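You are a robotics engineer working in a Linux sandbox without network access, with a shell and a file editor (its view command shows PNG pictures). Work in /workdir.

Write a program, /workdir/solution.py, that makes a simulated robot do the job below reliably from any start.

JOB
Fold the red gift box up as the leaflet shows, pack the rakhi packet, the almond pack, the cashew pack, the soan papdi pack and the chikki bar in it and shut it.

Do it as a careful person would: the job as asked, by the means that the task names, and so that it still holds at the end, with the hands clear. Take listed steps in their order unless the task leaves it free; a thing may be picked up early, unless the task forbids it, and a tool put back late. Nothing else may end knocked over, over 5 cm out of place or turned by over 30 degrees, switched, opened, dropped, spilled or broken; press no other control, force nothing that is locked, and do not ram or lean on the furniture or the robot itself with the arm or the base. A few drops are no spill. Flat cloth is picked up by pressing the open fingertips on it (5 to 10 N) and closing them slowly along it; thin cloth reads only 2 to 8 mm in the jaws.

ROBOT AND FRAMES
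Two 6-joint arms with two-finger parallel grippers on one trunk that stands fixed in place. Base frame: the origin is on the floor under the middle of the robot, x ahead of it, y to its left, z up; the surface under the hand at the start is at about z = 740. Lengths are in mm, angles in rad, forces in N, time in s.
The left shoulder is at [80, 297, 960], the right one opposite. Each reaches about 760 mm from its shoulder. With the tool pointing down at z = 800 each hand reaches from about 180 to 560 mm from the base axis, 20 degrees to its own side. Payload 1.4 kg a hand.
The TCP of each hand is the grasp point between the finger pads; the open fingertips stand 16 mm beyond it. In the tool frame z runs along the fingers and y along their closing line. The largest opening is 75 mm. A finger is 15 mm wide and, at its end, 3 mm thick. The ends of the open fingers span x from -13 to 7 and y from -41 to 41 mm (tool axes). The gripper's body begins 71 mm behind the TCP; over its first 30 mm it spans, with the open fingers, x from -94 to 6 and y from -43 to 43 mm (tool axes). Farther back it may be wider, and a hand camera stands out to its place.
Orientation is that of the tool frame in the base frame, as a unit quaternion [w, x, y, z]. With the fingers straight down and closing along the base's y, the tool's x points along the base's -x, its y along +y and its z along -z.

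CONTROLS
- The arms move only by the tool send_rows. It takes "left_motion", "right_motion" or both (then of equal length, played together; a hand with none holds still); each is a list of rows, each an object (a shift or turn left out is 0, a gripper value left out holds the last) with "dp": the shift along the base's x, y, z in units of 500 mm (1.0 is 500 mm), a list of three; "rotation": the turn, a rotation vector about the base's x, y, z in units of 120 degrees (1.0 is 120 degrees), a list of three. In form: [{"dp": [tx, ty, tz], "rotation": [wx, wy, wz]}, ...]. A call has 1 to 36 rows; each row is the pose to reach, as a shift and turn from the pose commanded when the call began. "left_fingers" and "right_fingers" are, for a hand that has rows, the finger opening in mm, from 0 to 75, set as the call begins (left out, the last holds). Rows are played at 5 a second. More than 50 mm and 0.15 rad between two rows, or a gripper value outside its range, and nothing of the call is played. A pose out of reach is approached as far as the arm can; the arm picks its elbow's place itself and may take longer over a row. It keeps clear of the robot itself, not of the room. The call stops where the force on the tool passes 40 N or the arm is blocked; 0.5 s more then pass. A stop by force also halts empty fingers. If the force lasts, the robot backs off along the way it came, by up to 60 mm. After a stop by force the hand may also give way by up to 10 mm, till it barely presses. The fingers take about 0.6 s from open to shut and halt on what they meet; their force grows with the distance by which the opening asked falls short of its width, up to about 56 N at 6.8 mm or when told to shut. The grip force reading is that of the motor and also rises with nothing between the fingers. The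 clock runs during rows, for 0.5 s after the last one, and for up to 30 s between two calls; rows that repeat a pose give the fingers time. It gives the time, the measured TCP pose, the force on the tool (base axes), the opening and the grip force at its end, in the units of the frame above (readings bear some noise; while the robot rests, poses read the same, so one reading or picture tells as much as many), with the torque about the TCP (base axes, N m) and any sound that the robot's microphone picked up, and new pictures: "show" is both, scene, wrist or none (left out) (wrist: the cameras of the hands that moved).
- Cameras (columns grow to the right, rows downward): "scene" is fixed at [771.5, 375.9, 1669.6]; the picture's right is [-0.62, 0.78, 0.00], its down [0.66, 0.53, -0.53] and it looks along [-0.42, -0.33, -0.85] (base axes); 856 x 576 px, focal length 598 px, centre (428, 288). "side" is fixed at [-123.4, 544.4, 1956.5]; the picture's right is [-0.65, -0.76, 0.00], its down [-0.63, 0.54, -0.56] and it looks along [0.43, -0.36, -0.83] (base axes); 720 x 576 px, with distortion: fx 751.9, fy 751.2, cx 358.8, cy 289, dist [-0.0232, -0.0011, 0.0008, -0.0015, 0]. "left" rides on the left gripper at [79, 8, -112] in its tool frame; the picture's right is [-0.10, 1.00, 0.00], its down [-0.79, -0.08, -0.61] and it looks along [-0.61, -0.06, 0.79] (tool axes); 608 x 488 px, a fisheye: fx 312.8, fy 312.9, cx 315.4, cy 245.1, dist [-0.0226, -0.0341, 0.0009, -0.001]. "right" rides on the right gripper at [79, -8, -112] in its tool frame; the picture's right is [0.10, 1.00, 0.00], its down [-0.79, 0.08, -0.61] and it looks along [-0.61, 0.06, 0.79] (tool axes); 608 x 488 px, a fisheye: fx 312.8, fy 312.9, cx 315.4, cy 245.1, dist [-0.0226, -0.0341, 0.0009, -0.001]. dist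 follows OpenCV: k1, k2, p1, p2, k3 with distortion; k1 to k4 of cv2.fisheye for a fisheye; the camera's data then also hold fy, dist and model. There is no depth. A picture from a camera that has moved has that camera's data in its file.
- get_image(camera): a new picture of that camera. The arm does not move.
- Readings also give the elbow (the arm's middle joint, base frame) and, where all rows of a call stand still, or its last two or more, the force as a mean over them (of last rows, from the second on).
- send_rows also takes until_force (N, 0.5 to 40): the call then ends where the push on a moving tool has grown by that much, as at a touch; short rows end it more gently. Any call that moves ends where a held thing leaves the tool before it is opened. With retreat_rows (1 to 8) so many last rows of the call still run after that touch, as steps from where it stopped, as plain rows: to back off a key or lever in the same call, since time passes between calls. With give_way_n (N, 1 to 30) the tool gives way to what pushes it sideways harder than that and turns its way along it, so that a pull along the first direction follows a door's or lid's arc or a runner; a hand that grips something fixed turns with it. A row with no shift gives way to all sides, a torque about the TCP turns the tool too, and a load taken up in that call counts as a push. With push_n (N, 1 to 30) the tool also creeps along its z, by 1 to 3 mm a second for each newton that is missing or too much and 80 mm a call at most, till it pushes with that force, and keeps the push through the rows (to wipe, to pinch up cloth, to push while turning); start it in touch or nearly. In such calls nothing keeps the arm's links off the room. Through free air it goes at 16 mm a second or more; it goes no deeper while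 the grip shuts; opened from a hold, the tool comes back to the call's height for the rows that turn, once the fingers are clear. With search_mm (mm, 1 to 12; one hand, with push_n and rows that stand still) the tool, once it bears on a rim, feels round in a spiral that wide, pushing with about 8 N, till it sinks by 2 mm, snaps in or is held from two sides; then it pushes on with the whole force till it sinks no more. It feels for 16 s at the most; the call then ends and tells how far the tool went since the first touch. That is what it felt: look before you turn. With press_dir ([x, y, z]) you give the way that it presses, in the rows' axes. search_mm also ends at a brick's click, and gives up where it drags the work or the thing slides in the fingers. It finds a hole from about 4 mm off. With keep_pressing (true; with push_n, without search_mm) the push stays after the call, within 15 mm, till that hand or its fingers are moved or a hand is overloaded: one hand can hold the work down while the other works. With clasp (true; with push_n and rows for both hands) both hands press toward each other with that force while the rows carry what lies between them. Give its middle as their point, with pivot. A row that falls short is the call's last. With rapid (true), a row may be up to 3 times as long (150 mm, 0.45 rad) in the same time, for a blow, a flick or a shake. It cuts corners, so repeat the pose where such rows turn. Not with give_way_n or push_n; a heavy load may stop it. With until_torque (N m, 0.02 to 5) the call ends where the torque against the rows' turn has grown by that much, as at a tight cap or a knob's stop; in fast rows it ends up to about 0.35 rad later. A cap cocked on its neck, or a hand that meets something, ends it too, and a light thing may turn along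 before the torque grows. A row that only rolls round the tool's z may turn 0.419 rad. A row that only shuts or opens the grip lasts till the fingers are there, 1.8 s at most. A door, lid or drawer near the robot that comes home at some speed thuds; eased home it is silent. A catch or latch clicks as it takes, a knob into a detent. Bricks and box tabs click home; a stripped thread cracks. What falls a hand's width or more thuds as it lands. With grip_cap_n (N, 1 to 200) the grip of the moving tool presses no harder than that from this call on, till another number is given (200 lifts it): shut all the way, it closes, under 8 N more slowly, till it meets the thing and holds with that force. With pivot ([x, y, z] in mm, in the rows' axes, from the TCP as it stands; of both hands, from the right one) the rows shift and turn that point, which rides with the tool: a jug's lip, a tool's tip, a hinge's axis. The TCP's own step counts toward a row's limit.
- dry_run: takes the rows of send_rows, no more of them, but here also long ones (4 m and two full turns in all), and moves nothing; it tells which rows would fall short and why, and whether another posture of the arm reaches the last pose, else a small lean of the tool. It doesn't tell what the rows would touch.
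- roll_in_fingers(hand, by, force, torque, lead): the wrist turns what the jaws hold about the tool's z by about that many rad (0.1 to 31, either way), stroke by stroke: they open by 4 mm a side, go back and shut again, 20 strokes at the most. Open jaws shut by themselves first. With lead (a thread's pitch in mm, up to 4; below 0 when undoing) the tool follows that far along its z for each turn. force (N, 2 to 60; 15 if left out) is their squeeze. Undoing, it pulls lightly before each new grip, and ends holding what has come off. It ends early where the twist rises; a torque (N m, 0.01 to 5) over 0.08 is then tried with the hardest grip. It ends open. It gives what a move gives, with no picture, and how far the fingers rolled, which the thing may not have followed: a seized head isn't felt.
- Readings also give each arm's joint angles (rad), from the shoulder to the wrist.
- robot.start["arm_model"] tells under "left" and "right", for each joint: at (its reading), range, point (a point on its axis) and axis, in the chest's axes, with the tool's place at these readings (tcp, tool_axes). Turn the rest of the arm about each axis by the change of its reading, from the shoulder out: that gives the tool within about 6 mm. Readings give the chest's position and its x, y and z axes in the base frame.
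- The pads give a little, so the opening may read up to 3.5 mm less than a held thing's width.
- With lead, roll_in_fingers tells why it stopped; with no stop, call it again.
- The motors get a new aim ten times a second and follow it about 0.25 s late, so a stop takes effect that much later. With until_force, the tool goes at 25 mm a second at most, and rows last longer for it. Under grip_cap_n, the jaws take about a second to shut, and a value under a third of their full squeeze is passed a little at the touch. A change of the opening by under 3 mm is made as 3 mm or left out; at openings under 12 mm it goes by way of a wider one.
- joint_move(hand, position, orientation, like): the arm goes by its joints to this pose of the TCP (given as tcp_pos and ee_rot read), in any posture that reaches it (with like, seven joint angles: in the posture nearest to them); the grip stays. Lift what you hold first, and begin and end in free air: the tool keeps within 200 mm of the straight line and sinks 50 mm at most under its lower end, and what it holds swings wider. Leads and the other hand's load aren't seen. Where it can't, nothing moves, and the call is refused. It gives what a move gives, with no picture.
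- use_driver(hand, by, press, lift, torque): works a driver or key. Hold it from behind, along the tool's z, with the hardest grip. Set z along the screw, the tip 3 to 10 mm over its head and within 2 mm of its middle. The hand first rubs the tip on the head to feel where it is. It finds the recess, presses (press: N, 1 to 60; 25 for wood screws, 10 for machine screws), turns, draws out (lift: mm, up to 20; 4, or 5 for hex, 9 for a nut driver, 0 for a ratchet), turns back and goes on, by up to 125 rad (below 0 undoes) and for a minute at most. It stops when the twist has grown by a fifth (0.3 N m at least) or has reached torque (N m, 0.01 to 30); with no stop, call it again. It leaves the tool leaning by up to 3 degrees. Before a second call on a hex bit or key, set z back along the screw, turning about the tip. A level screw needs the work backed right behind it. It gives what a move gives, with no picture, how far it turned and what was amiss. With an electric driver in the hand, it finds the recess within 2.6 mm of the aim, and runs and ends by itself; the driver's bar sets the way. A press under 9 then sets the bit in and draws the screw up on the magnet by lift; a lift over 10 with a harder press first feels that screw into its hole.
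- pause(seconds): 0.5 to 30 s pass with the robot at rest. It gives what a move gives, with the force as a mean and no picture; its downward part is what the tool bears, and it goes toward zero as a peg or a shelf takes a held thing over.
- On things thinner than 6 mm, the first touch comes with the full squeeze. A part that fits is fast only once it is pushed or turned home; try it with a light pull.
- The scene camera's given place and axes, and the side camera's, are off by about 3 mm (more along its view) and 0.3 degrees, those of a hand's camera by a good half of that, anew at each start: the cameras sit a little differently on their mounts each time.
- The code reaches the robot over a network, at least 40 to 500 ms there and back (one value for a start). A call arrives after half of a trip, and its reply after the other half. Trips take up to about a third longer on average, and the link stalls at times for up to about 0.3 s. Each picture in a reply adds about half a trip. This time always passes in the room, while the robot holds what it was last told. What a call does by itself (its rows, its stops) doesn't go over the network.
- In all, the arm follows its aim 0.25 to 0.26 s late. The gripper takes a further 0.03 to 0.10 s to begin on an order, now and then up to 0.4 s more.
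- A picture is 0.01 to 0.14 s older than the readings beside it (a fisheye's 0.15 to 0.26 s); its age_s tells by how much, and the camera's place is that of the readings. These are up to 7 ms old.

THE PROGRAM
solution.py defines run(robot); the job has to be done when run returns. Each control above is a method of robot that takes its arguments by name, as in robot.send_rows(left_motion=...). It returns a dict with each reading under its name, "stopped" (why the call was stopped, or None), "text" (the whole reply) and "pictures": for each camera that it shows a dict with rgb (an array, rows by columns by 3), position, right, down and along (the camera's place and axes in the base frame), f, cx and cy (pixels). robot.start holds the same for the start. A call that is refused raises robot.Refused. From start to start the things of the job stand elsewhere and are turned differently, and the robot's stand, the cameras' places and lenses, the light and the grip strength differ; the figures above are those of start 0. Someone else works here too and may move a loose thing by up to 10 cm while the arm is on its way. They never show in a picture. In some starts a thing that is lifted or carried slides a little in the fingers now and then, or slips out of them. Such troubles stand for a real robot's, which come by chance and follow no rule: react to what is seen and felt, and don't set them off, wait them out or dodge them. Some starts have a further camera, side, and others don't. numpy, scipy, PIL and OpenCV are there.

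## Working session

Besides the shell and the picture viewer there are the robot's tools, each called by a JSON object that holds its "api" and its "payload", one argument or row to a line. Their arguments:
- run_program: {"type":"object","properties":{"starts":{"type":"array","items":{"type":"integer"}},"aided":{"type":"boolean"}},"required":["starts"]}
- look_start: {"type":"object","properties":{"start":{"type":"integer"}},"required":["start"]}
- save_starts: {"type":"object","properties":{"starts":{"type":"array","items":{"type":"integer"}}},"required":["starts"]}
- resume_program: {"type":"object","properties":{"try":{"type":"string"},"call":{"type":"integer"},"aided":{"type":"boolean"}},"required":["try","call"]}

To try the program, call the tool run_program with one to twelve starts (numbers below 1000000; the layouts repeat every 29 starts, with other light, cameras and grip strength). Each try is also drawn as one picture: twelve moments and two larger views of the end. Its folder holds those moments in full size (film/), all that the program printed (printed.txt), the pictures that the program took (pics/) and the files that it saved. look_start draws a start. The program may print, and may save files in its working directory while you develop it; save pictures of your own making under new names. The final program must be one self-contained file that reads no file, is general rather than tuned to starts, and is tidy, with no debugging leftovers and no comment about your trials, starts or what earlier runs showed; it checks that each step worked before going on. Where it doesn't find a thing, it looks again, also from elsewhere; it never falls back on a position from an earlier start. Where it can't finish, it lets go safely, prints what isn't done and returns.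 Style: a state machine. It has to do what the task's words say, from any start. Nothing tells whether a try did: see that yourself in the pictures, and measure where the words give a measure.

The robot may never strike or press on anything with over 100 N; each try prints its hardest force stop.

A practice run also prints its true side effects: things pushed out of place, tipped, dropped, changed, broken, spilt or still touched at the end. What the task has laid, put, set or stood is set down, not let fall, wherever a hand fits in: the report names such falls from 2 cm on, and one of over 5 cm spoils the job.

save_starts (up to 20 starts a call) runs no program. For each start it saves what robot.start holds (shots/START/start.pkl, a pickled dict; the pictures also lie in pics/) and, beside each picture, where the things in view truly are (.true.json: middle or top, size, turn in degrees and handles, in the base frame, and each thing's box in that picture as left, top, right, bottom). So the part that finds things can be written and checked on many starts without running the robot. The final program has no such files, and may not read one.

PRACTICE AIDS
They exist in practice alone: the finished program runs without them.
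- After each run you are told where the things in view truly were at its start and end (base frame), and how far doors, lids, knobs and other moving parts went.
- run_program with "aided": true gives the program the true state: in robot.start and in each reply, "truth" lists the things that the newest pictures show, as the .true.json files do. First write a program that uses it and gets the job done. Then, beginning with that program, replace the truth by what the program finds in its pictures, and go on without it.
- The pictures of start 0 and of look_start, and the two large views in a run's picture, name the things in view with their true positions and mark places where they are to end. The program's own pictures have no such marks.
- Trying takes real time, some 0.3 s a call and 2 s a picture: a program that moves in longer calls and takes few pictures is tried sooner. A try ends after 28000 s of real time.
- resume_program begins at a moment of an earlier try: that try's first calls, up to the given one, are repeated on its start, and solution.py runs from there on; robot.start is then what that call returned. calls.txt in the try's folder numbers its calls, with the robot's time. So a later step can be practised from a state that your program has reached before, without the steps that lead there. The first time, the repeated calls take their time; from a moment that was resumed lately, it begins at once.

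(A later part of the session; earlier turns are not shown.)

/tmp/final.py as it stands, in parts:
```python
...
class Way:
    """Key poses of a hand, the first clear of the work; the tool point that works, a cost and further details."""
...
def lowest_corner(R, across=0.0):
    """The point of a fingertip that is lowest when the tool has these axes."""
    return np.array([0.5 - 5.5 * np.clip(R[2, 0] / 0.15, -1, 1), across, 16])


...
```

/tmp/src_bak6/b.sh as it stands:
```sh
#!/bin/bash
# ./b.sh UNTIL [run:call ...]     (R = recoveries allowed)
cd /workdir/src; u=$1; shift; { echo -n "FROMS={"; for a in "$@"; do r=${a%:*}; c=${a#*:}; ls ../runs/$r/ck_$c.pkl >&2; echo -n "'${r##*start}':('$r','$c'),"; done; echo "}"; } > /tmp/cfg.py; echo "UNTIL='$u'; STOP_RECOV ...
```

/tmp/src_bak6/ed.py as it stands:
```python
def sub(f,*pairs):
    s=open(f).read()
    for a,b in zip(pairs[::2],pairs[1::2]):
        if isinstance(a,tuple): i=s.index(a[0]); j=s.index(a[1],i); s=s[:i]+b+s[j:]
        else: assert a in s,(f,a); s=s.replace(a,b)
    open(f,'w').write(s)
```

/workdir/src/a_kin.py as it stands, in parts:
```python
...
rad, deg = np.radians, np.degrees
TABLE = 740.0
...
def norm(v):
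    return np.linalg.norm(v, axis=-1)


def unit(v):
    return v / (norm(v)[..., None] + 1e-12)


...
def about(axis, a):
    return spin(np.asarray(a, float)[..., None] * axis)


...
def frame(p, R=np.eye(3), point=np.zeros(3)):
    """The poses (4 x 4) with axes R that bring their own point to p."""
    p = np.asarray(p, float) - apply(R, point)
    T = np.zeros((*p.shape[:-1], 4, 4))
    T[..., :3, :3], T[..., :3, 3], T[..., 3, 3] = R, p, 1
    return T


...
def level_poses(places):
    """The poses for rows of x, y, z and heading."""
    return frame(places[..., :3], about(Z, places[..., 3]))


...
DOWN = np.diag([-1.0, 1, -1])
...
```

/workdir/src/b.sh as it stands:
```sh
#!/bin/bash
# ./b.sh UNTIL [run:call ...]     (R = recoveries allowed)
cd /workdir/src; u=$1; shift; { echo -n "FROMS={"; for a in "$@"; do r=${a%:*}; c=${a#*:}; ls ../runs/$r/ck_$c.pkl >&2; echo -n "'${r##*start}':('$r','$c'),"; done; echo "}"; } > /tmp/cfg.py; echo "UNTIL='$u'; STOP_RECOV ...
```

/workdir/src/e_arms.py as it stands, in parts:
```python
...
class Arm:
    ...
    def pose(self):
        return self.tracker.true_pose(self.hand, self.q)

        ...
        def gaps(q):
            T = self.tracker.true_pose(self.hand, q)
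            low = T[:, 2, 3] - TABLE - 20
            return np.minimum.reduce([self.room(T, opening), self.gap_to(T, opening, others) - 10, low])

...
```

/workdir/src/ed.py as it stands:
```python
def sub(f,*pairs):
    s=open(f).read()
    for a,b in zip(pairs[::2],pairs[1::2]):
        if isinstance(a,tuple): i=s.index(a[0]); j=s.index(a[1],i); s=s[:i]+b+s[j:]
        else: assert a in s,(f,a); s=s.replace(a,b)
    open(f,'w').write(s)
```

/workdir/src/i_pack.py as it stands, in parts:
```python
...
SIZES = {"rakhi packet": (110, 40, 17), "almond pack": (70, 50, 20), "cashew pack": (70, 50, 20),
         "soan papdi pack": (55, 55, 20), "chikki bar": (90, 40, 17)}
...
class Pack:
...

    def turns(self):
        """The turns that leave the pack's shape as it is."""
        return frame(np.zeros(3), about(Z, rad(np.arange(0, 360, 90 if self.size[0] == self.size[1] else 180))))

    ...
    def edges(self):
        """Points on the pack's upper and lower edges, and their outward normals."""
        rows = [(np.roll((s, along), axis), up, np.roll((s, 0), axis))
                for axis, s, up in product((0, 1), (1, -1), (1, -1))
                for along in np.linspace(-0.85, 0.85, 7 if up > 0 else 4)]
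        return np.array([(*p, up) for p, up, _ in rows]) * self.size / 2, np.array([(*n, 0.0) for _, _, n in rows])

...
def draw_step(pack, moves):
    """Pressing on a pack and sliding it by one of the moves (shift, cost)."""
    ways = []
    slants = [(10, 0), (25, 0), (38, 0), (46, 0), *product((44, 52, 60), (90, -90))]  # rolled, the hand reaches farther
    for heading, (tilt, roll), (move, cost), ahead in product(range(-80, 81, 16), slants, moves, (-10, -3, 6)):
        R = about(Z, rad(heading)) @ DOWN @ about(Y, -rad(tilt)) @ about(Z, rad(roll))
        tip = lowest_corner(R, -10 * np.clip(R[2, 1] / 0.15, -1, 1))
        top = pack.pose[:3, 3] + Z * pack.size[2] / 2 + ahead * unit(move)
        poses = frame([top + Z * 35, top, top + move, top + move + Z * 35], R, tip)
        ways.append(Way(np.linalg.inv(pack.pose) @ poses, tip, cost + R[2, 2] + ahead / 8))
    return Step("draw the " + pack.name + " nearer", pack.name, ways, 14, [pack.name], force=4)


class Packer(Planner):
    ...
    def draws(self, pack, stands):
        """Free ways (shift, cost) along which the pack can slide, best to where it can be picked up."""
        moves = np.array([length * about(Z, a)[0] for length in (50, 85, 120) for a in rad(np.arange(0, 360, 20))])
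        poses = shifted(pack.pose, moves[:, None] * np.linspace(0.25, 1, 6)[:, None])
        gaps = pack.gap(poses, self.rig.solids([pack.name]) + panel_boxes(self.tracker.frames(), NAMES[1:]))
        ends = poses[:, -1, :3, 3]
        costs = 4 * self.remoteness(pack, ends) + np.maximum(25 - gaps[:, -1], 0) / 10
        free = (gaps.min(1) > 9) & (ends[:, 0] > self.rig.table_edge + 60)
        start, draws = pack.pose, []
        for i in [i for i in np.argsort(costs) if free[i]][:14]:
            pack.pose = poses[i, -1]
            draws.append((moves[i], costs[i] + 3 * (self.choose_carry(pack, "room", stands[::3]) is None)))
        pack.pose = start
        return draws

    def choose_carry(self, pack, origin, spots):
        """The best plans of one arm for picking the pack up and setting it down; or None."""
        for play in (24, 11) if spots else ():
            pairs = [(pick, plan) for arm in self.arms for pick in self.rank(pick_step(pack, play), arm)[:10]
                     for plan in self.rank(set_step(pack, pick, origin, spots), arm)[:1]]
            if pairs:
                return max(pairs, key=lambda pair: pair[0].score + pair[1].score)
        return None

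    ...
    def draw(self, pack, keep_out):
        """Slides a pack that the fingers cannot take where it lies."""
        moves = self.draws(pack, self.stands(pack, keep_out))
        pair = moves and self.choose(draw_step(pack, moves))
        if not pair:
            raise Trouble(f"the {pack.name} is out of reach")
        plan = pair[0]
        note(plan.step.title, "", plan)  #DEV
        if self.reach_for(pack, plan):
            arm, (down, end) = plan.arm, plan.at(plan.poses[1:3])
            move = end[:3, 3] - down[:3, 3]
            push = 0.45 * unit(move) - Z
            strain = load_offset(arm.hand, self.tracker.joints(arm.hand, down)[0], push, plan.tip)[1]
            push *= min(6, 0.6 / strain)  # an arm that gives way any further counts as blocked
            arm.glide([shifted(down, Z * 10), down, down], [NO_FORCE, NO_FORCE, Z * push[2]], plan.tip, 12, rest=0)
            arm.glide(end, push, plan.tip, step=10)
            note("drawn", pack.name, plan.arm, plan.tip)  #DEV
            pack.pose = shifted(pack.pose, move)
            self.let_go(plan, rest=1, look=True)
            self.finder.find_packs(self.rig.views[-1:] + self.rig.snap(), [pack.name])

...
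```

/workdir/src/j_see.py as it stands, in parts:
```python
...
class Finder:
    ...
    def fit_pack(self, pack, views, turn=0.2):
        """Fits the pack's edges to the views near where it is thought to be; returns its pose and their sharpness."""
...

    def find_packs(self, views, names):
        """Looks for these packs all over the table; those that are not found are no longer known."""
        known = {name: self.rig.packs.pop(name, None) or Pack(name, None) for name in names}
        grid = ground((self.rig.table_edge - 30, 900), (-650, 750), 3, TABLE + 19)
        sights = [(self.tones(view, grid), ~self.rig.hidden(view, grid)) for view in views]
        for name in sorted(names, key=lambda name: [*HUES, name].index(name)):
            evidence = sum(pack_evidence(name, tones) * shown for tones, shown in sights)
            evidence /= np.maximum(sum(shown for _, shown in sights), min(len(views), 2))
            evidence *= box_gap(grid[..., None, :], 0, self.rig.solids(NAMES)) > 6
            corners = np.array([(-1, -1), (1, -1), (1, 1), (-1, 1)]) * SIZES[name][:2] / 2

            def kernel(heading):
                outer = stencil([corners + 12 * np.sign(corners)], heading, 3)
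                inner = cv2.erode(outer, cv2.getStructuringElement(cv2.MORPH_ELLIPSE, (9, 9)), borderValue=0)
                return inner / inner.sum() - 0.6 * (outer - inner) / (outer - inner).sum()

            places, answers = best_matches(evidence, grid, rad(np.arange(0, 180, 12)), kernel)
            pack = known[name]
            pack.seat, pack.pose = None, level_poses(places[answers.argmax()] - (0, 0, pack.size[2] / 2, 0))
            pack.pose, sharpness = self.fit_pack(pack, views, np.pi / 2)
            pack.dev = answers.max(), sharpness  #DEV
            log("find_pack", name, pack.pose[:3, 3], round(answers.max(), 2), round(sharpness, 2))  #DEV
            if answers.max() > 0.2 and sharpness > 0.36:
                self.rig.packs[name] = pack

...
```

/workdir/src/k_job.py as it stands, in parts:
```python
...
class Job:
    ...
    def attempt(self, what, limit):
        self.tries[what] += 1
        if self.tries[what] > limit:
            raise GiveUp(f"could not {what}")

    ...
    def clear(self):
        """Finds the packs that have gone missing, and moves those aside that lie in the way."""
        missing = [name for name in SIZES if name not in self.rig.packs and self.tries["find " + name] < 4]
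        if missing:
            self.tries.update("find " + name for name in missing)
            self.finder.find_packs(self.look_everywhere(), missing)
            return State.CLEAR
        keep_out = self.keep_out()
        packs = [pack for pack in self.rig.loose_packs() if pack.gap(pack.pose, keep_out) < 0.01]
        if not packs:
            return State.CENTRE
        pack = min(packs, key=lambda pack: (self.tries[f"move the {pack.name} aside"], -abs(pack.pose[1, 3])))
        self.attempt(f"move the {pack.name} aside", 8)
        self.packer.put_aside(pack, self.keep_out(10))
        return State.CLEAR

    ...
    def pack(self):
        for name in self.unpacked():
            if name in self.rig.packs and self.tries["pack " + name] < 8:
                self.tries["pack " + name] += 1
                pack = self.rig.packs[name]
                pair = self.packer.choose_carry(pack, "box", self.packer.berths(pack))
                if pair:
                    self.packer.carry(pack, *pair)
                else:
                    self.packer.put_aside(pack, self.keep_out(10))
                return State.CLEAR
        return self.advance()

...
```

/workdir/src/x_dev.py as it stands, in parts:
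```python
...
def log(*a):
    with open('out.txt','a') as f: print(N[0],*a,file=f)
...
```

```bash
cd /workdir/src; cat e_arms.py
```

```text
from d_track import *  #DEV
# ---------------------------------------------------------------- moving the arms

NO_FORCE = np.zeros(3)
SHELF = frame([40, 0, 860]), np.array([140, 415, 36])
TRUNK = frame([0, 0, 1200]), np.array([90, 150, 330])
# Shifts (ahead, outward, up) from a way's ends to places where it may make a stop.
DETOURS = np.array([(x, y, z) for z in (60, 130) for x, y in
                    ((0, 0), (-70, 0), (70, 0), (0, 100), (-60, 200), (60, 100), (0, -70), (-60, -120))])


class Trouble(Exception):
    """A step could not be done as planned."""


class Stopped(Trouble):
    """The robot has cut a move short."""


def load_offset(hand, q, force, tip):
    """How far the soft joints must be told beyond q for the tool point to push with that force; and its share of
    the most that the arm may trail its command."""
    T, points, axes = chain(hand, q)
    levers = np.cross(axes, place(T, tip)[..., None, :] - points)
    offset = apply(levers, force) / STIFFNESS
    return offset, np.maximum(norm(apply(flip(levers), offset)) / 130, norm(apply(flip(axes), offset)) / 0.41)


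class Arm:
    """One arm, moved in true poses: its errors, friction and softness are made up for."""

    def __init__(self, rig, hand):
        self.rig, self.hand, self.tracker = rig, hand, rig.tracker
        self.reset()
        self.in_step, self.held, self.grasp = True, None, None

    def reset(self, sent=None):
        """Takes that pose or the measured one for the commanded one, till the next rest in free air tells better."""
        self.in_step = False
        self.sent = read_pose(self.hand, self.rig.reply) if sent is None else sent
        self.aim = self.wish = self.q
        self.push, self.tip, self.lag, self.trim = NO_FORCE, TIP, np.zeros(6), np.zeros(6)

    @property
    def q(self):
        return solve_joints(self.hand, read_pose(self.hand, self.rig.reply))[0]

    @property
    def pose(self):
        return self.tracker.true_pose(self.hand, self.q)

    @property
    def goal(self):
        return self.tracker.true_pose(self.hand, self.aim)

    @property
    def opening(self):
        return self.rig.reply[self.hand + "_gripper_width"]

    @property
    def squeeze(self):
        return self.rig.reply[self.hand + "_finger_force"]

    @property
    def force(self):
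        return np.array(self.rig.reply[self.hand + "_contact_force"])

    @property
    def other(self):
        return self.rig.arms[1 - HANDS.index(self.hand)]

    def balls(self, poses=None, opening=None):
        q = solve_joints(self.hand, self.pose if poses is None else poses)[0]
        burden = self.held.filling(self.grasp) if self.held else ()
        return balls(self.hand, q, self.opening if opening is None else opening, burden)

    def rows(self, q, forces, tip):
        """The poses to tell the arm for a path of joint readings, with a push at the tool point."""
        rows, last = [], self.sent
        offset, strain = load_offset(self.hand, q, forces, tip)
        for wish in q + self.trim + offset / np.maximum(strain, 1)[:, None]:
            self.lag = np.clip(self.lag + (wish - self.wish) / 0.002, -1, 1)
            self.wish = wish
            T = chain(self.hand, np.clip(wish + self.lag * FRICTION_LAG, LOW, HIGH))[0]
            count = int(np.max(np.divide(apart(last, T), (49, 0.147)))) + 1
            rows += list(blend(last, T, np.arange(1, count + 1) / count, np.zeros(3)))
            last = T
        self.aim, self.push, self.tip = q[-1], np.broadcast_to(forces, (len(q), 3))[-1], tip
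        return rows

    def drive(self, q, forces, tip, rest=1, fingers=None, cap=200, look=False):
        grip = {} if fingers is None else {self.hand + "_fingers": float(np.clip(fingers, 0, 75)), "grip_cap_n": cap}
        self.rig.play({self: self.rows(q, forces, tip)}, rest, look, **grip)

    def glide(self, poses, forces=NO_FORCE, tip=TIP, step=30, turn=0.12, **how):
        """Moves through true poses, the tool point going straight from one to the next."""
        poses = np.reshape(poses, (-1, 4, 4))
        path, pushes, A, a = [], [], self.goal, self.push
        for B, b in zip(poses, np.broadcast_to(forces, (len(poses), 3))):
            force_step = 3 if norm(b) > norm(a) else 6
            shift = norm(place(B, tip) - place(A, tip))
            count = int(max(shift / step, apart(A, B)[1] / turn, norm(b - a) / force_step)) + 1
            t = np.arange(1, count + 1) / count
            path.append(blend(A, B, t, tip))
            pushes.append(a + t[:, None] * (b - a))
            A, a = B, b
        self.drive(self.tracker.joints(self.hand, np.concatenate(path))[0], np.concatenate(pushes), tip, **how)

    def stay(self, rest=1, **how):
        self.drive(self.aim[None], self.push, self.tip, rest, **how)

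    def settle(self, within=2.0, tries=2):
        """Takes out what the arm, in free air, has come to rest off its goal."""
        for _ in range(tries):
            log("   settle", self.hand, place(self.pose, self.tip) - place(self.goal, self.tip), deg(self.q - self.aim))  #DEV
            if norm(place(self.pose, self.tip) - place(self.goal, self.tip)) < within:
                return
            miss = self.aim - self.q
            self.trim = self.trim + np.clip(miss, -0.02, 0.02) * (abs(miss) > 0.0025)
            self.stay(0)

    def approach(self, pose, tip=TIP):
        """Takes a close look from a pose just clear of the work, and comes to rest there exactly."""
        self.glide(pose, tip=tip, step=20, look=True)
        self.rig.verify()
        self.settle()

    def rise(self, by=70, **how):
        self.glide(shifted(self.goal, Z * by), rest=int("look" in how), **how)

    def room(self, poses, opening, boxes=None, tips=True, table=TABLE):
        """For each pose, the least gap (mm) between this arm and the table or the boxes."""
        centres, radii = self.balls(poses, opening)
        gap = (centres[..., TIP_BALLS:, 2] - radii[TIP_BALLS:]).min(-1) - table + 4
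        if not tips:
            centres, radii = centres[..., TIP_BALLS:, :], radii[TIP_BALLS:]
        return np.minimum(gap, box_gap(centres, radii, self.rig.solids() if boxes is None else boxes))

    def gap_to(self, poses, opening, others):
        """For each pose, the least gap between this arm and the given balls."""
        (centres, radii), (far, far_radii) = self.balls(poses, opening), others
        far_radii = np.broadcast_to(far_radii, far.shape[:-1]).ravel()
        gaps = (cdist(centres.reshape(-1, 3), far.reshape(-1, 3)) - far_radii).min(1)
        return (gaps.reshape(centres.shape[:-1]) - radii).min(-1)

    def parking(self):
        side = SIDE[self.hand]
        return frame([310, 310 * side, 930], DOWN)

    def route(self, target, opening, start=None, others=None):
        """Joint postures that lead to the target without touching anything, or None."""
        start = self.goal if start is None else start
        others = others or self.other.balls()

        def gaps(q):
            T = self.tracker.true_pose(self.hand, q)
            low = T[:, 2, 3] - TABLE - 20
            return np.minimum.reduce([self.room(T, opening), self.gap_to(T, opening, others) - 10, low])

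        ends = np.array([start, target])
        stops = [ends, self.parking()[None]] + [shifted(ends, by * (1, SIDE[self.hand], 1)) for by in DETOURS]
        nodes, margins = self.tracker.joints(self.hand, np.concatenate(stops))
        room = gaps(nodes)
        usable = [i for i in range(1, len(nodes)) if i == 1 or (margins[i] > 0.03 and room[i] > 12)]
        queue, reached = [(0.0, 0.0, [0])], set()
        while queue:
            _, spent, path = heapq.heappop(queue)
            i = path[-1]
            if i in reached:
                continue
            if len(path) > 1:
                a, b = nodes[path[-2]], nodes[i]
                t = np.linspace(0, 1, int(abs(b - a).max() / 0.05) + 3)
                needed = np.minimum(12, np.minimum(room[path[-2]] - 2 + 60 * t, room[i] - 2 + 60 * (1 - t)))
                if (gaps(a + (b - a) * t[:, None]) < needed).any():
                    continue
            if i == 1:
                return nodes[path]
            reached.add(i)
            for j in usable:
                cost = spent + norm(nodes[j] - nodes[i]) + 0.2
                heapq.heappush(queue, (cost + norm(nodes[1] - nodes[j]), cost, path + [j]))
        return None

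    def follow(self, nodes, **how):
        """Runs through joint postures at the pace that the rows allow."""
        path = []
        for a, b in zip(nodes, nodes[1:]):
            T = chain(self.hand, np.linspace(a, b, 9))[0]
            count = int(8 * max(np.max(np.divide(apart(A, B), (40, 0.135))) for A, B in zip(T, T[1:]))) + 1
            path.append(np.linspace(a, b, count + 1)[1:])
        self.trim = np.zeros(6)
        self.drive(np.concatenate(path), NO_FORCE, TIP, **how)
        if apart(self.sent, read_pose(self.hand, self.rig.reply))[0] > 9: log("TRAIL", self.hand, read_pose(self.hand, self.rig.reply)[:3, 3] - self.sent[:3, 3], self.tracker.joints(self.hand, self.goal)[1])  #DEV
        self.in_step &= apart(self.sent, read_pose(self.hand, self.rig.reply))[0] < 17

    def regain(self):
        """After a stop or a row that fell short: lifts the hand clear and learns where it is commanded to be."""
        for _ in range(4):
            if self.in_step:
                return
            if self.room(self.pose, self.opening) < 8 or self.pose[2, 3] < TABLE + 35 or norm(self.force) > 9:
                self.rise(30)
                continue
            self.stay(2)
            wanted, got = chain(self.hand, self.aim)[0], read_pose(self.hand, self.rig.reply)
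            log("resync", self.hand, got[:3, 3] - wanted[:3, 3])  #DEV
            self.sent = frame(self.sent[:3, 3] + got[:3, 3] - wanted[:3, 3],
                              self.sent[:3, :3] @ wanted[:3, :3].T @ got[:3, :3])
            self.aim, self.in_step = self.q, True
            self.wish = self.aim + self.trim

    def release(self):
        """Stops pushing, sets down or lets go what the fingers hold, and lifts the hand clear."""
        if self.held and self.squeeze > 3 and self.opening > self.held.size[1] - 7:
            drop = np.linspace(0, self.held.pose[2, 3] - self.held.size[2] / 2 - TABLE + 8, 20)
            with suppress(Stopped):
                self.rig.play({self: list(shifted(self.sent, -Z * drop[:, None]))}, until_force=5)
            self.reset()
        width, self.held = self.opening + 12 * (self.squeeze > 2.5 and self.opening > 1), None
        with suppress(Stopped):
            self.glide(self.pose if self.push.any() else self.goal, rest=2, fingers=width)
        if self.goal[2, 3] < TABLE + 110:
            self.glide(shifted(self.goal, Z * (TABLE + 120 - self.goal[2, 3])), step=15)

    def travel(self, target, opening=None, **how):
        """Goes to a pose in free air, sending the other arm away if it is in the way."""
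        self.regain()
        width = self.opening if opening is None else max(opening, self.opening)
        nodes = self.route(target, width) if self.gap_to(target, width, self.other.balls()) > 25 else None
        if nodes is None and not self.other.push.any():
            self.other.park()
            nodes = self.route(target, width)
        if nodes is None:
            raise Trouble(f"no free way for the {self.hand} arm")
        self.follow(nodes, **{"rest": 0, "fingers": opening, **how})
        if not self.in_step:
            self.regain()
            self.glide(target, **how)

    def park(self):
        self.regain()
        if apart(self.goal, self.parking())[0] > 30:
            nodes = self.route(self.parking(), self.opening)
            if nodes is None:
                raise Trouble(f"the {self.hand} arm cannot withdraw")
            self.follow(nodes, rest=0)




def agreement(views):
    """The share of the carton's edges that the views show where they are expected."""
    return (sum(view.found for view in views) + 4) / (sum(view.expected for view in views) + 4)


class Rig:
    """The robot, what it knows of the scene, and the calls between the two."""

    def __init__(self, robot):
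        self.robot, self.reply = robot, robot.start
        self.tracker, self.tracking = Tracker(), False
        self.arms = [Arm(self, hand) for hand in HANDS]
        self.packs, self.furniture, self.table_edge = {}, {"shelf": SHELF, "trunk": TRUNK}, None
        self.fixed_cameras = ["scene"] + ["side"] * ("side" in robot.start["pictures"])
        self.views = [self.view(name, picture) for name, picture in robot.start["pictures"].items()]
        self.clicks = 0

    def call(self, control, **order):
        reply = control(**order)
        self.reply = {**self.reply, **reply}
        self.clicks += reply.get("text", "").count("click")
        record(self, order, reply)  #DEV
        for arm in self.arms:
            if arm.held:
                arm.held.pose = arm.pose @ arm.grasp
        for name, picture in (reply.get("pictures") or {}).items():
            self.views = self.views[-11:] + [self.view(name, picture)]
            if self.tracking:
                self.see(self.views[-1])
        return reply

    def play(self, paths, rest=1, look=False, **order):
        """Plays each arm's rows together, and rests."""
        count = max(len(rows) for rows in paths.values()) + rest
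        for first in range(0, count, 36):
            parts = {}
            for arm, rows in paths.items():
                part = np.array(rows + rows[-1:] * (count - len(rows)))[first:first + 36]
                shifts = (part[:, :3, 3] - arm.sent[:3, 3]) / 500
                turns = rotvec(part[:, :3, :3] @ arm.sent[:3, :3].T) / rad(120)
                motion = [{"dp": shift.tolist(), "rotation": turn.tolist()} for shift, turn in zip(shifts, turns)]
                order[arm.hand + "_motion"] = motion
                parts[arm], arm.sent = [arm.sent, *part], part[-1]
            if look and first + 36 >= count:
                order["show"] = "wrist"
            reply, order = self.call(self.robot.send_rows, **order), {}
            if "out of reach" in reply["text"] or reply["stopped"]: log("STOP", reply["stopped"], [l[:200] for l in reply["text"].split("\n") if "reach" in l]); log("  trail", [np.round(apart(arm.sent, read_pose(arm.hand, reply)), 2).tolist() for arm in paths])  #DEV
            if reply["stopped"]:
                for arm in self.arms:
                    arm.reset()
                raise Stopped(reply["stopped"])
            short = re.search(r"out of reach.*?row (\d+).*?short by ([\d.]+) mm", reply["text"])
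            if short:
                return self.fall_short(paths, parts, int(short[1]), float(short[2]))

    def fall_short(self, paths, parts, row, miss):
        """A call has ended that many mm short of a row that is out of reach; only a small miss is put up with."""
        for arm, part in parts.items():
            share = 1 - min(miss / max(apart(*part[row - 1:row + 1])[0], 1), 1)
            arm.sent, arm.in_step = blend(*part[row - 1:row + 1], np.array([share]), np.zeros(3))[0], False
        if any(apart(arm.sent, rows[-1])[0] > (30 if arm.push.any() else 8) for arm, rows in paths.items()):
            for arm in paths:
                arm.reset(arm.sent)
            raise Stopped("a pose is out of the arm's reach")

    def view(self, name, picture):
        view = View(name, picture)
        view.postures = {arm.hand: (arm.q, arm.opening) for arm in self.arms}
        view.q = view.postures[name][0] if name in HANDS else None
        self.tracker.aim(view)
        return view

    def see(self, view):
        """Lets a picture correct what is known, unless it does not show the carton about as expected."""
        before, fits = self.tracker.snapshot(), []
        for slip in (0, 9):
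            self.tracker.loosen(slip, 0)
            view.found, view.expected = self.tracker.see(view, self.hidden)
            fits.append((agreement([view]) - slip / 70, view.found, view.expected, self.tracker.snapshot()))
            self.tracker.restore(before)
            if agreement([view]) > 0.7:
                break
        share, view.found, view.expected, after = max(fits, key=lambda fit: fit[0])
        self.tracker.restore(after if share > 0.55 and view.expected else before)
        self.tracker.aim(view)
        for pack in self.packs.values():
            if pack.seat is not None:
                pack.pose = self.tracker.box @ pack.seat
        seen(self, view)  #DEV

    def snap(self, *hands):
        """New pictures from the fixed cameras and from these hands."""
        names = [*self.fixed_cameras, *hands]
        for name in names:
            self.call(self.robot.get_image, camera=name)
        return self.views[-len(names):]

    def verify(self):
        """Makes sure that the carton lies as it is thought to, by the newest picture and if need be by more."""
        newest = self.views[-1:]
        if agreement(newest) < 0.68 and agreement(newest + self.snap()) < 0.66:
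            raise Trouble("the carton does not lie as expected")

    def hidden(self, view, points, skip=()):
        """Which points the view cannot show for the arms, the furniture or the packs."""
        rows = []
        for hand, (q, opening) in view.postures.items():
            tool = view.tool if hand == view.name else self.tracker.true_pose(hand, q)
            centres, radii = balls(hand, solve_joints(hand, tool)[0], opening)
            keep = norm(centres - view.eye) > radii + 12
            rows.append(np.c_[centres, radii + (4 if hand == view.name else 8)][keep])
        boxes = self.solids(NAMES + ["trunk", "wall", *skip])
        boxes += [arm.held.box for arm in self.arms if arm.held and arm.held.name not in skip]
        rows, flat = np.vstack(rows), points.reshape(-1, 3)
        hidden = ~view.shows(view.project(flat), 2)
        hidden[~hidden] = view.behind(flat[~hidden], rows[:, :3], rows[:, 3], [(T, half + 4) for T, half in boxes])
        return hidden.reshape(points.shape[:-1])

    def loose_packs(self):
        return [pack for pack in self.packs.values() if pack.seat is None]

    def solids(self, skip=()):
        """Boxes (pose, half size) that the arms must not touch."""
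        held = [arm.held for arm in self.arms]
        boxes = [pack.box for name, pack in self.packs.items() if name not in skip and pack not in held]
        panels = panel_boxes(self.tracker.frames(), [name for name in NAMES if name not in skip])
        boxes += [(T, half) for T, half in panels if T[2, 3] + abs(T[2, :3]) @ half > TABLE + 9]
        return boxes + [box for name, box in self.furniture.items() if name not in skip]

    def origin(self, name):
        """The frame of a crease, of a pack, of the box or of the room."""
        if name in FOLDS:
            return self.tracker.frames()[PANELS[name].parent] @ PANELS[name].crease
        return self.tracker.box if name == "box" else np.eye(4) if name == "room" else self.packs[name].pose
```

```bash
cd /workdir/src; cat > /tmp/e1.py <<'EOF'
from ed import sub
sub('i_pack.py',
'''    def turns(self):
''','''    @property
    def standing(self):
        return self.size[2] > self.size[1]

    def turns(self):
''',
'''    """Pressing on a pack and sliding it by one of the moves (shift, cost)."""
''','''    """Pressing on a pack, best just over its far edge, and sliding it by one of the moves (shift, cost)."""
''',
'''    for heading, (tilt, roll), (move, cost), ahead in product(range(-80, 81, 16), slants, moves, (-10, -3, 6)):
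        R = about(Z, rad(heading)) @ DOWN @ about(Y, -rad(tilt)) @ about(Z, rad(roll))
        tip = lowest_corner(R, -10 * np.clip(R[2, 1] / 0.15, -1, 1))
        top = pack.pose[:3, 3] + Z * pack.size[2] / 2 + ahead * unit(move)
        poses = frame([top + Z * 35, top, top + move, top + move + Z * 35], R, tip)
        ways.append(Way(np.linalg.inv(pack.pose) @ poses, tip, cost + R[2, 2] + ahead / 8))
''','''    for heading, (tilt, roll), (move, cost) in product(range(-80, 81, 16), slants, moves):
        R = about(Z, rad(heading)) @ DOWN @ about(Y, -rad(tilt)) @ about(Z, rad(roll))
        tip = lowest_corner(R, -10 * np.clip(R[2, 1] / 0.15, -1, 1))
        to_edge = 0.5 / abs(unit(move) @ pack.pose[:3, :3] / pack.size).max()
        for behind, sunk, risk in (to_edge + 5, 3, -2.5), (0.6 * to_edge, 0, -1.3), (3, 0, -0.4), (-5, 0, 0.8):
            top = pack.pose[:3, 3] + Z * (pack.size[2] / 2 - sunk) - behind * unit(move)
            poses = frame([top + Z * 38, top, top + move, top + move + Z * 38], R, tip)
            ways.append(Way(np.linalg.inv(pack.pose) @ poses, tip, cost + R[2, 2] + risk))
''',
'''        for play in (24, 11) if spots else ():
''','''        for play in (24, 11) if spots and not pack.standing else ():
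''',
'''        free = (gaps.min(1) > 9) & (ends[:, 0] > self.rig.table_edge + 60)
''','''        free = (gaps.min(1) > 9) & (ends[:, 0] > self.rig.table_edge + 60)
        if pack.standing:  # a short pull across it lays it flat
            free &= (abs(unit(moves) @ pack.pose[:3, 1]) > 0.86) & (norm(moves) < 60)
''',
'''        """Slides a pack that the fingers cannot take where it lies."""
''','''        """Slides a pack that the fingers cannot take as it lies."""
''')
sub('j_see.py',
'''            pack = known[name]
            pack.seat, pack.pose = None, level_poses(places[answers.argmax()] - (0, 0, pack.size[2] / 2, 0))
            pack.pose, sharpness = self.fit_pack(pack, views, np.pi / 2)
''','''            pack = known[name]
            sharpness = self.pose_pack(pack, views, places[answers.argmax()])
''',
'''    def find_packs(self, views, names):
''','''    def pose_pack(self, pack, views, near):
        """Fits a loose pack near that place, lying flat or else on its edge; returns the sharpness of its edges."""
        fits = []
        for order, doubt in ([0, 1, 2], 0), ([0, 2, 1], 0.07):
            pack.seat, pack.size = None, np.array(SIZES[pack.name], float)[order]
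            pack.pose = level_poses(np.array([*near[:2], TABLE + pack.size[2] / 2, near[3]]))
            for _ in range(1 + pack.standing):
                pack.pose, sharpness = self.fit_pack(pack, views, np.pi / 2)
            fits.append((sharpness - doubt, pack.size, pack.pose))
            if sharpness > 0.47:
                break
        sharpness, pack.size, pack.pose = max(fits, key=lambda fit: fit[0])
        return sharpness

    def find_packs(self, views, names):
''',
'''log("find_pack", name, pack.pose[:3, 3], ''','''log("find_pack", name, pack.pose[:3, 3], pack.size, ''')
EOF
./pp /tmp/e1.py; grep -n "def unit" -A4 a_kin.py; grep -n "^TABLE" *.py; ./b.sh END 071_start1009:445; grep -n "^[0-9 ]*\(PACK\|CLEAR\|RECOVER\)\|draw\|TROUBLE\|STOP" ../runs/071_start1009/out.txt | sed -n 1,200p | grep -n "draw\|TROUBLE\|STOP" | cut -c1-220; ls ../runs/071_start1009/ | grep ck | tr '\n' ' '
```

```text
26:def unit(v):
27-    return v / (norm(v)[..., None] + 1e-12)
28-
29-
30-def wrap(a):
a_kin.py:18:TABLE = 740.0
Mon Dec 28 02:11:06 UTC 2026
1:250:222 STOP stopped in row 2 (left hand): the held thing left the tool; the commanded pose is now the measured one []
2:460:398   drawn [-30.5 125.7 -11.6] aim [-20.5 108.1  10. ] w 14.4 g 0.0 F [ 2. -5. -0.] tr 35 0.12  [387.0, 49.0, 741.0] -178.0 err [2.8 1.1 0.2] -0 tilt 0
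3:479:408 STOP stopped in row 7 (left hand): the force on the tool passed its limit at 40 N (the readings are from after the stop); the commanded pose is now the measured one []
4:481:408 TROUBLE stopped in row 7 (left hand): the force on the tool passed its limit at 40 N (the readings are from after the stop); the commanded pose is now the measured one 
5:502:431   drawn [-29.4 126.7 -12.5] aim [-20.7 108.   10. ] w 14.4 g 0.9 F [ 1. -4.  3.] tr 42 0.13  [387.0, 49.0, 741.0] -178.0 err [ 2.  -1.7  0.2] -0 tilt 0
6:522:442   drawn [125.9  30.3 -11.3] aim [107.8  21.8  10. ] w 14.4 g 0.3 F [-4. -0.  2.] tr 38 0.12  [387.0, 49.0, 741.0] -178.0 err [ 36.  -20.5 -17.5] -2 tilt 90
7:537:448 TROUBLE the soan papdi pack is not where it was 
ck_107.pkl ck_117.pkl ck_129.pkl ck_142.pkl ck_154.pkl ck_166.pkl ck_178.pkl ck_190.pkl ck_195.pkl ck_201.pkl ck_213.pkl ck_238.pkl ck_24.pkl ck_246.pkl ck_259.pkl ck_273.pkl ck_287.pkl ck_300.pkl ck_313.pkl ck_326.pkl ck_338.pkl ck_351.pkl ck_365.pkl ck_379.pkl ck_38.pkl ck_394.pkl ck_401.pkl ck_404.pkl ck_408.pkl ck_424.pkl ck_434.pkl ck_437.pkl ck_445.pkl ck_448.pkl ck_462.pkl ck_47.pkl ck_470.pkl ck_478.pkl ck_486.pkl ck_494.pkl ck_508.pkl ck_529.pkl ck_56.pkl ck_68.pkl ck_80.pkl ck_9.pkl ck_93.pkl ../runs/071_start1009/ck_445.pkl
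```

{"api": "resume_program", "payload": {
  "try": "071_start1009",
  "call": 445,
  "aided": true
}}

```text
start 1009: the program ran to its end; ended at 972 s after 44 calls; force stops 1, the hardest at 40 N; side effects: none; picture: runs/075_start1009/film.png
truly, at the start (base frame, mm): red gift box middle [495.0, 79.0, 742.0], turned 180.0 degrees; rakhi packet middle [351.0, 308.0, 748.0], turned -65.0 degrees; red gift box inside top [495.0, 78.0, 743.0], turned 180.0 degrees; almond pack middle [399.0, 468.0, 750.0], turned -134.0 degrees; cashew pack middle [568.0, 378.0, 750.0], turned -59.0 degrees; soan papdi pack middle [674.0, 281.0, 750.0], turned 59.0 degrees; chikki bar middle [410.0, -372.0, 748.0], turned 13.0 degrees; red gift box right back ear middle [366.0, -32.0, 742.0], turned to -0.0 degrees (shut 90.0, open 0.0); red gift box right side middle [367.0, 80.0, 742.0], turned to -0.0 degrees (shut 90.0, open 0.0); red gift box right front ear middle [368.0, 193.0, 742.0], turned to -0.0 degrees (shut 90.0, open 0.0); red gift box right lid wing middle [376.0, -144.0, 742.0], turned to 0.0 degrees (shut 90.0, open 0.0); red gift box back wall middle [494.0, -34.0, 742.0], turned to -0.1 degrees (shut 90.0, open 0.0); red gift box inner wall middle [496.0, 252.0, 742.0], turned to 0.0 degrees (shut 90.0, open 0.0); red gift box wall top middle [496.0, 223.0, 742.0], turned to -0.0 degrees (shut 90.0, open 0.0); red gift box front wall middle [496.0, 193.0, 742.0], turned to -0.0 degrees (shut 90.0, open 0.0); red gift box lid middle [493.0, -142.0, 741.0], turned to 0.1 degrees (shut 90.0, open 0.0)
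truly, at the end (base frame, mm): red gift box middle [387.0, 53.0, 741.0], turned -178.0 degrees; soan papdi pack middle [640.0, 288.0, 767.0], turned 58.0 degrees; red gift box wall top middle [383.0, 136.0, 795.0], turned to 89.9 degrees (shut 90.0, open 0.0); red gift box front wall middle [383.0, 140.0, 768.0], turned to 89.5 degrees (shut 90.0, open 0.0); red gift box inner wall middle [384.0, 132.0, 768.0], turned to 89.4 degrees (shut 90.0, open 0.0); red gift box lid flap middle [384.0, 128.0, 768.0], turned to 85.9 degrees (shut 90.0, open 0.0); red gift box lid middle [387.0, 46.0, 792.0], turned to 93.9 degrees (shut 90.0, open 0.0); red gift box right side middle [285.0, 49.0, 768.0], turned to 89.8 degrees (shut 90.0, open 0.0); red gift box right lid wing middle [291.0, 45.0, 771.0], turned to 92.6 degrees (shut 90.0, open 0.0); red gift box right back ear middle [318.0, -33.0, 768.0], turned to 89.5 degrees (shut 90.0, open 0.0); red gift box back wall middle [390.0, -35.0, 768.0], turned to 87.7 degrees (shut 90.0, open 0.0); red gift box left lid wing middle [482.0, 52.0, 771.0], turned to 94.9 degrees (shut 90.0, open 0.0); red gift box left side middle [488.0, 57.0, 768.0], turned to 89.7 degrees (shut 90.0, open 0.0)
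truly, parts that move: red gift box right back ear turns from 90 (shut) to 0 (open) degrees: -0 at the start, -0 to 89.5 on the way, 89.5 at the end; red gift box right side turns from 90 (shut) to 0 (open) degrees: -0 at the start, -0 to 89.8 on the way, 89.8 at the end; red gift box right front ear turns from 90 (shut) to 0 (open) degrees: -0 at the start, -0 to 89.6 on the way, 89.6 at the end; red gift box right lid wing turns from 90 (shut) to 0 (open) degrees: 0 at the start, 0 to 92.7 on the way, 92.6 at the end; red gift box back wall turns from 90 (shut) to 0 (open) degrees: -0.1 at the start, -0.1 to 90.5 on the way, 87.7 at the end; red gift box inner wall turns from 90 (shut) to 0 (open) degrees: 0 at the start, 0 to 89.4 on the way, 89.4 at the end; red gift box wall top turns from 90 (shut) to 0 (open) degrees: -0 at the start, -0 to 90 on the way, 89.9 at the end; red gift box front wall turns from 90 (shut) to 0 (open) degrees: -0 at the start, -0 to 89.5 on the way, 89.5 at the end
Not done: packing the soan papdi pack
```

```bash
cd /workdir; grep -v "^[0-9]* *\(scan\|settle\|see\)" runs/075_start1009/out.txt | cut -c1-200 | head -40; cat src/x_dev.py | sed -n 1,70p | cut -c1-260
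```

```text
445 CK PACK [388.  48.] -178 front=87 top=89 inner=90 back=18 lid=-2 flap=78 side+=89 fore+=89 aft+=88 wing+=92 side-=88 fore-=90 aft-=83 wing-=95
445 t=889 PICK UP THE SOAN PAPDI PACK  left score 1.05 at [-266. -241.   21.] z [0.53, -0.04, -0.85] x [-0.8, 0.1, -0.5] 
445 t=889 SET DOWN THE SOAN PAPDI PACK  left score 1.31 at [-32. -29.  43.] z [0.53, 0.02, -0.85] x [-0.8, -0.0, -0.5] 
446 TRAIL left [ 3.6 -1.2 10.2] 0.17734167419464086
446   confirm soan papdi pack [-4.   5.3 -2. ] 0.32
448   confirm soan papdi pack [-4.   5.3 -2. ] 0.32
448 find_pack soan papdi pack [645.1 302.6 767.5] [55. 20. 55.] 0.37 0.53
448 CK PACK [388.  48.] -178 front=87 top=89 inner=90 back=18 lid=-2 flap=78 side+=89 fore+=89 aft+=88 wing+=92 side-=88 fore-=90 aft-=83 wing-=95
448 t=892 DRAW THE SOAN PAPDI PACK NEARER  left score -0.52 at [-275. -239.   68.] z [0.62, -0.0, -0.79] x [-0.8, 0.0, -0.6] 
449 TRAIL left [ 4.5  2.1 13.4] 0.2530323597016752
449   confirm soan papdi pack [ -4.  -15.4  -0.8] 0.61
449 CK PACK [388.  48.] -178 front=87 top=89 inner=90 back=18 lid=-2 flap=78 side+=89 fore+=89 aft+=88 wing+=92 side-=88 fore-=90 aft-=83 wing-=95
449 t=896 PICK UP THE CHIKKI BAR  right score 1.34 at [-202.  410.   18.] z [0.53, 0.01, -0.85] x [-0.8, -0.0, -0.5] 
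449 t=896 SET DOWN THE CHIKKI BAR  right score 1.17 at [ 9. 40. 40.] z [0.53, 0.02, -0.85] x [-0.8, -0.0, -0.5] 
451   confirm chikki bar [ 0.  -0.8  2. ] 0.59
454   grip [-2.9 -0.4 -5.5] aim [-2.5  0.  -5. ] w 39.4 g 15.3 F [-0.  1.  2.] tr 7 0.01  [387.0, 49.0, 741.0] -178.0 err [ 2.4 -0.1  0.5] -0 tilt 0
458   held fit [ 4.5  2.9 -5.2] 0.5 true [-0.6 -0.9 -1. ] 1
461   down [ 7.4 40.3 21.7] aim [ 5.4 39.6 23.3] w 39.4 g 16.0 F [0. 0. 3.] tr 14 0.04  [387.0, 49.0, 741.0] -178.0 
463   confirm chikki bar [-2.7 -1.9  1.2] 0.68
463 PLACED chikki bar [384.    6.8 769.5] off [-2.6 -1.9  1.2] seat [ 5.6 41.4 29.5] err [-1.  -0.2  1.5] 0 tilt 0
463 CK PACK [388.  48.] -178 front=87 top=89 inner=90 back=19 lid=-2 flap=78 side+=89 fore+=89 aft+=89 wing+=92 side-=88 fore-=90 aft-=84 wing-=95
463 t=921 SHUT THE LID  right score 0.86 at [ -0. 319.  58.] z [-0.02, 0.47, -0.88] x [-1.0, -0.0, 0.0] | left score 1.92 at [  -0. -101.   53.] z [0.02, -0.59, -0.81] x [-1.0, -0.0, 0.0] gap 52
468   stop [ 4.5  1.5 39.2] aim [ 3. -0. 40.] w 0.0 g 45.9 F [ 1. -0.  1.] tr 8 0.02 front=90 top=90 inner=89 side+=90 fore+=90 side-=89 [387.0, 49.0, 741.0] -178.0 
471   ajar [-101.3   -0.4   97.9] aim [-97.2   0.   98.2] w 0.0 g 46.4 F [ 3. -4.  2.] tr 14 0.03 back=90 lid=63 flap=78 wing+=93 wing-=96 [387.0, 54.0, 741.0] -178.0 
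473   push [-23.9   1.2  95.9] aim [-21.   -0.   93.3] w 0.0 g 45.7 F [2. 0. 2.] tr 8 0.02 front=90 top=90 inner=89 fore+=90 [387.0, 54.0, 741.0] -178.0 
473   push [-96.3  -0.3  96.8] aim [-93.7  -0.   98.2] w 0.0 g 45.7 F [ 1. -2.  2.] tr 12 0.03 back=88 lid=66 flap=104 wing+=93 wing-=96 [387.0, 54.0, 741.0] -178.0 
474   in [-17.9   1.7  71.1] aim [-14.  -0.  69.] w 0.0 g 45.5 F [1. 0. 1.] tr 6 0.02 front=90 top=90 inner=89 fore+=90 [387.0, 53.0, 741.0] -178.0 
474   in [-101.5   -0.5   75.4] aim [-104.     0.    78.7] w 0.0 g 46.1 F [ 2. -1.  2.] tr 11 0.02 back=86 lid=80 flap=99 wing+=93 wing-=95 [387.0, 53.0, 741.0] -178.0 
475   out [-101.5   -0.6   75.3] aim [-104.     0.    78.7] w 0.0 g 46.5 F [ 3. -1.  1.] tr 10 0.02 back=87 lid=80 flap=93 wing+=93 wing-=95 [387.0, 53.0, 741.0] -178.0 
476   light 49 [-102.8   -1.    48.4] aim [-107.1    0.    54.4] w 0.0 g 45.6 F [0. 0. 4.] tr 20 0.05 back=88 lid=94 flap=85 wing+=93 wing-=95 [387.0, 53.0, 741.0] -178.0 
477   home [-101.2   -2.    45.8] aim [-107.1    0.    54.4] w 0.0 g 45.9 F [ 1.  1. 13.] tr 68 0.19 back=88 lid=95 flap=85 wing+=93 wing-=95 [387.0, 53.0, 741.0] -178.0 
478   free [-109.9   -2.4  113.5] aim [-110.9   -2.1  116.4] w 0.0 g 46.1 F [-1.  2. -2.] tr 10 0.02 back=88 lid=94 flap=86 wing+=93 wing-=95 [387.0, 53.0, 741.0] -178.0 
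485 CK SHUT [389.  51.] -178 front=86 top=89 inner=90 back=89 lid=91 flap=90 side+=90 fore+=89 aft+=89 wing+=90 side-=90 fore-=90 aft-=83 wing-=90
489 END WITHDRAW t 971.5 {'find the box': 1, 'look': 2, 'move the chikki bar aside': 1, 'move the rakhi packet aside': 1, 'slide the carton within reach': 0, 'pry up the inner': 1, 'pry up the wing+':
import pickle,time,os,io
np.set_printoptions(precision=1,suppress=True,linewidth=220,legacy='1.25')
RIG=None; N=[0]
TN={'front':'front wall','top':'wall top','inner':'inner wall','back':'back wall','lid':'lid','flap':'lid flap'}
for s_,w_ in(('+','right'),('-','left')): TN.update({'side'+s_:w_+' side','fore'+s_:w_+' front ear','aft'+s_:w_+' back ear','wing'+s_:w_+' lid wing'})
def log(*a):
    with open('out.txt','a') as f: print(N[0],*a,file=f)
def truth(r): return {x['name'].replace('red gift box ',''):x for x in (r['truth']['things'] if isinstance(r['truth'],dict) else r['truth'])} if 'truth' in r else {}
def tang(r): t=truth(r); return {k:t[v]['now'] for k,v in TN.items() if v in t and 'now' in t[v]}
def astr(A): return ' '.join(f'{k}={v:.0f}' for k,v in A.items() if abs(v)>1.5)
def tpose(t): return frame(t['centre'],about(Z,rad(t['yaw'])))
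def perr(p):
    t=truth(RIG.reply).get(p.name); m=90 if p.size[0]==p.size[1] else 180
    return t and f"err {p.pose[:3,3]-t['centre']} {(deg(heading_of(p.pose))-t['yaw']+m/2)%m-m/2:.0f} tilt {t['tilt']}"
def record(rig,order,r):
    N[0]+=1
    d={k:v for k,v in rig.reply.items() if k not in('pictures','arm_model')}
    d['pictures']={c:{**p,'rgb':cv2.imencode('.jpg',p['rgb'],[cv2.IMWRITE_JPEG_QUALITY,97,cv2.IMWRITE_JPEG_SAMPLING_FACTOR,cv2.IMWRITE_JPEG_SAMPLING_FACTOR_444])[1]} for c,p in (r.get('pictures') or {}).items()}
    d['n']=N[0]; d['tag']=''; d['kw']={k:v for k,v in order.items() if 'motion' not in k}
    if d['pictures']: d['state']=rig.tracker.snapshot(); d['packs']={k:(p.pose,p.size) for k,p in rig.packs.items()}; d['furniture']=dict(rig.furniture)
    with open('log.pkl','ab') as f: pickle.dump(d,f)
    for l in r.get('text','').split('\n'):
        if any(w in l.lower() for w in('click','thud','sound','crack','left the','slid')): log('HEARD',l[:150])
def seen(rig,view):
    A=tang(rig.reply); t=rig.tracker; b=truth(rig.reply).get('red gift box')
    if hasattr(view,'logged') or not rig.tracking: return
    view.logged=1
    bad=' '.join(f'{k}={deg(t.angles[k]):.0f}/{v:.0f}' for k,v in A.items() if abs(deg(t.angles[k])-v)>3.5)
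    log('see',view.name,f'{view.found}/{view.expected}','LOW' if agreement([view])<.68 else '',b and (t.x[:2]-b['centre'][:2]),b and round(deg(wrap(t.x[2]-rad(b['yaw']))),1),bad)
def held(packer,arm,pack):
    pose,sh=packer.finder.fit_pack(pack,RIG.views[-1:]); t=truth(RIG.reply).get(pack.name); R=arm.pose[:3,:3].T
    log('  held fit',R@(pose[:3,3]-pack.pose[:3,3]),round(sh,2),'true',t and R@(t['centre']-pack.pose[:3,3]),t and t['tilt'])
def placed(packer,pack,plan): log('PLACED',pack.name,pack.pose[:3,3],'off',pack.pose[:3,3]-plan.at(plan.spot)[:3,3],'seat',pack.seat is not None and pack.seat[:3,3],perr(pack))
def note(tag,name,a,b=None):
    r=RIG.reply
    if isinstance(a,Plan):
        f=lambda p:f"{p.arm.hand} score {p.score:.2f} at {local(RIG.tracker.box,p.at(p.poses[1])[:3,3]).round()} z {p.at(p.poses[1])[:3,2].round(2).tolist()} x {p.at(p.poses[1])[:3,0].round(1).tolist()}"
        log(f"t={r['time_s']:.0f}",tag.upper(),name,f(a),'' if b is None else f'| {f(b)} gap {b.gap:.0f}')
    else:
        H=RIG.origin(name) if b is not None else RIG.tracker.box; b=TIP if b is None else b
        bx=truth(r).get('red gift box',{})
        log(' ',tag,local(H,place(a.pose,b)),'aim',local(H,place(a.goal,b)),'w',a.opening,'g',a.squeeze,'F',(H[:3,:3].T@a.force).round(),'tr %.0f %.2f'%apart(a.sent,read_pose(a.hand,r)),astr({k:v for k,v in tang(r).items() if name in NAMES and k in family(name
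class Pk(pickle.Pickler):
    def persistent_id(s,o):
        if o is RIG.robot: return 'robot'
        if o is RIG.views: return 'views'
        if isinstance(o,State): return 'S'+o.name
        if isinstance(o,type) and globals().get(o.__name__) is o and o.__module__==__name__: return 'C'+o.__name__
class Up(pickle.Unpickler):
    def persistent_load(s,i): return s.robot if i=='robot' else [] if i=='views' else State[i[1:]] if i[0]=='S' else globals()[i[1:]]
def passing(job,state):
    if state is State.CLEAR or state is State.RECOVER:
        RIG.reply={k:v for k,v in RIG.reply.items() if k!='pictures'}
        if not os.path.exists(f'ck_{N[0]}.pkl'):
            with open(f'ck_{N[0]}.pkl','wb') as f: Pk(f).dump((job,state))
            t=job.tracker; log('CK',job.stage.name,t.x[:2].round(),round(deg(wrap(t.x[2]))),astr({k:deg(v) for k,v in t.angles.items()}))
    if state is State.RECOVER and job.tries['recover']>=STOP_RECOVER: return State.WITHDRAW
    if state.name==UNTIL: return State.WITHDRAW
    if UNTIL=='ONE' and job.tries['tuck in the front']>=1: return State.WITHDRAW
    return state
def run(robot):
    global RIG
    FROM=FROMS.get(os.getcwd().split('start')[-1])
    if FROM:
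        with open(f'/workdir/runs/{FROM[0]}/ck_{FROM[1]}.pkl','rb') as f: u=Up(f); u.robot=robot; job,state=u.load()
        N[0]=int(FROM[1]); RIG=job.rig; STOP_RECOVER_=job.tries['recover']=0
    else:
        job=Job(robot); RIG=job.rig; state=State.SURVEY; N[0]=-1; record(RIG,{},robot.start)
    job.run(state)
    log('END',job.stage.name,'t',RIG.reply['time_s'],dict(job.tries))
```

```bash
cd /workdir/src; cat > /tmp/e1.py <<'EOF'
from ed import sub
sub('k_job.py','self.tries["pack " + name] < 8','self.tries["pack " + name] < 14','self.attempt(f"move the {pack.name} aside", 8)','self.attempt(f"move the {pack.name} aside", 12)')
EOF
./pp /tmp/e1.py; ./b.sh SHUT 071_start1009:445
```

```text
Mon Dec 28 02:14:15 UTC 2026../runs/071_start1009/ck_445.pkl
```

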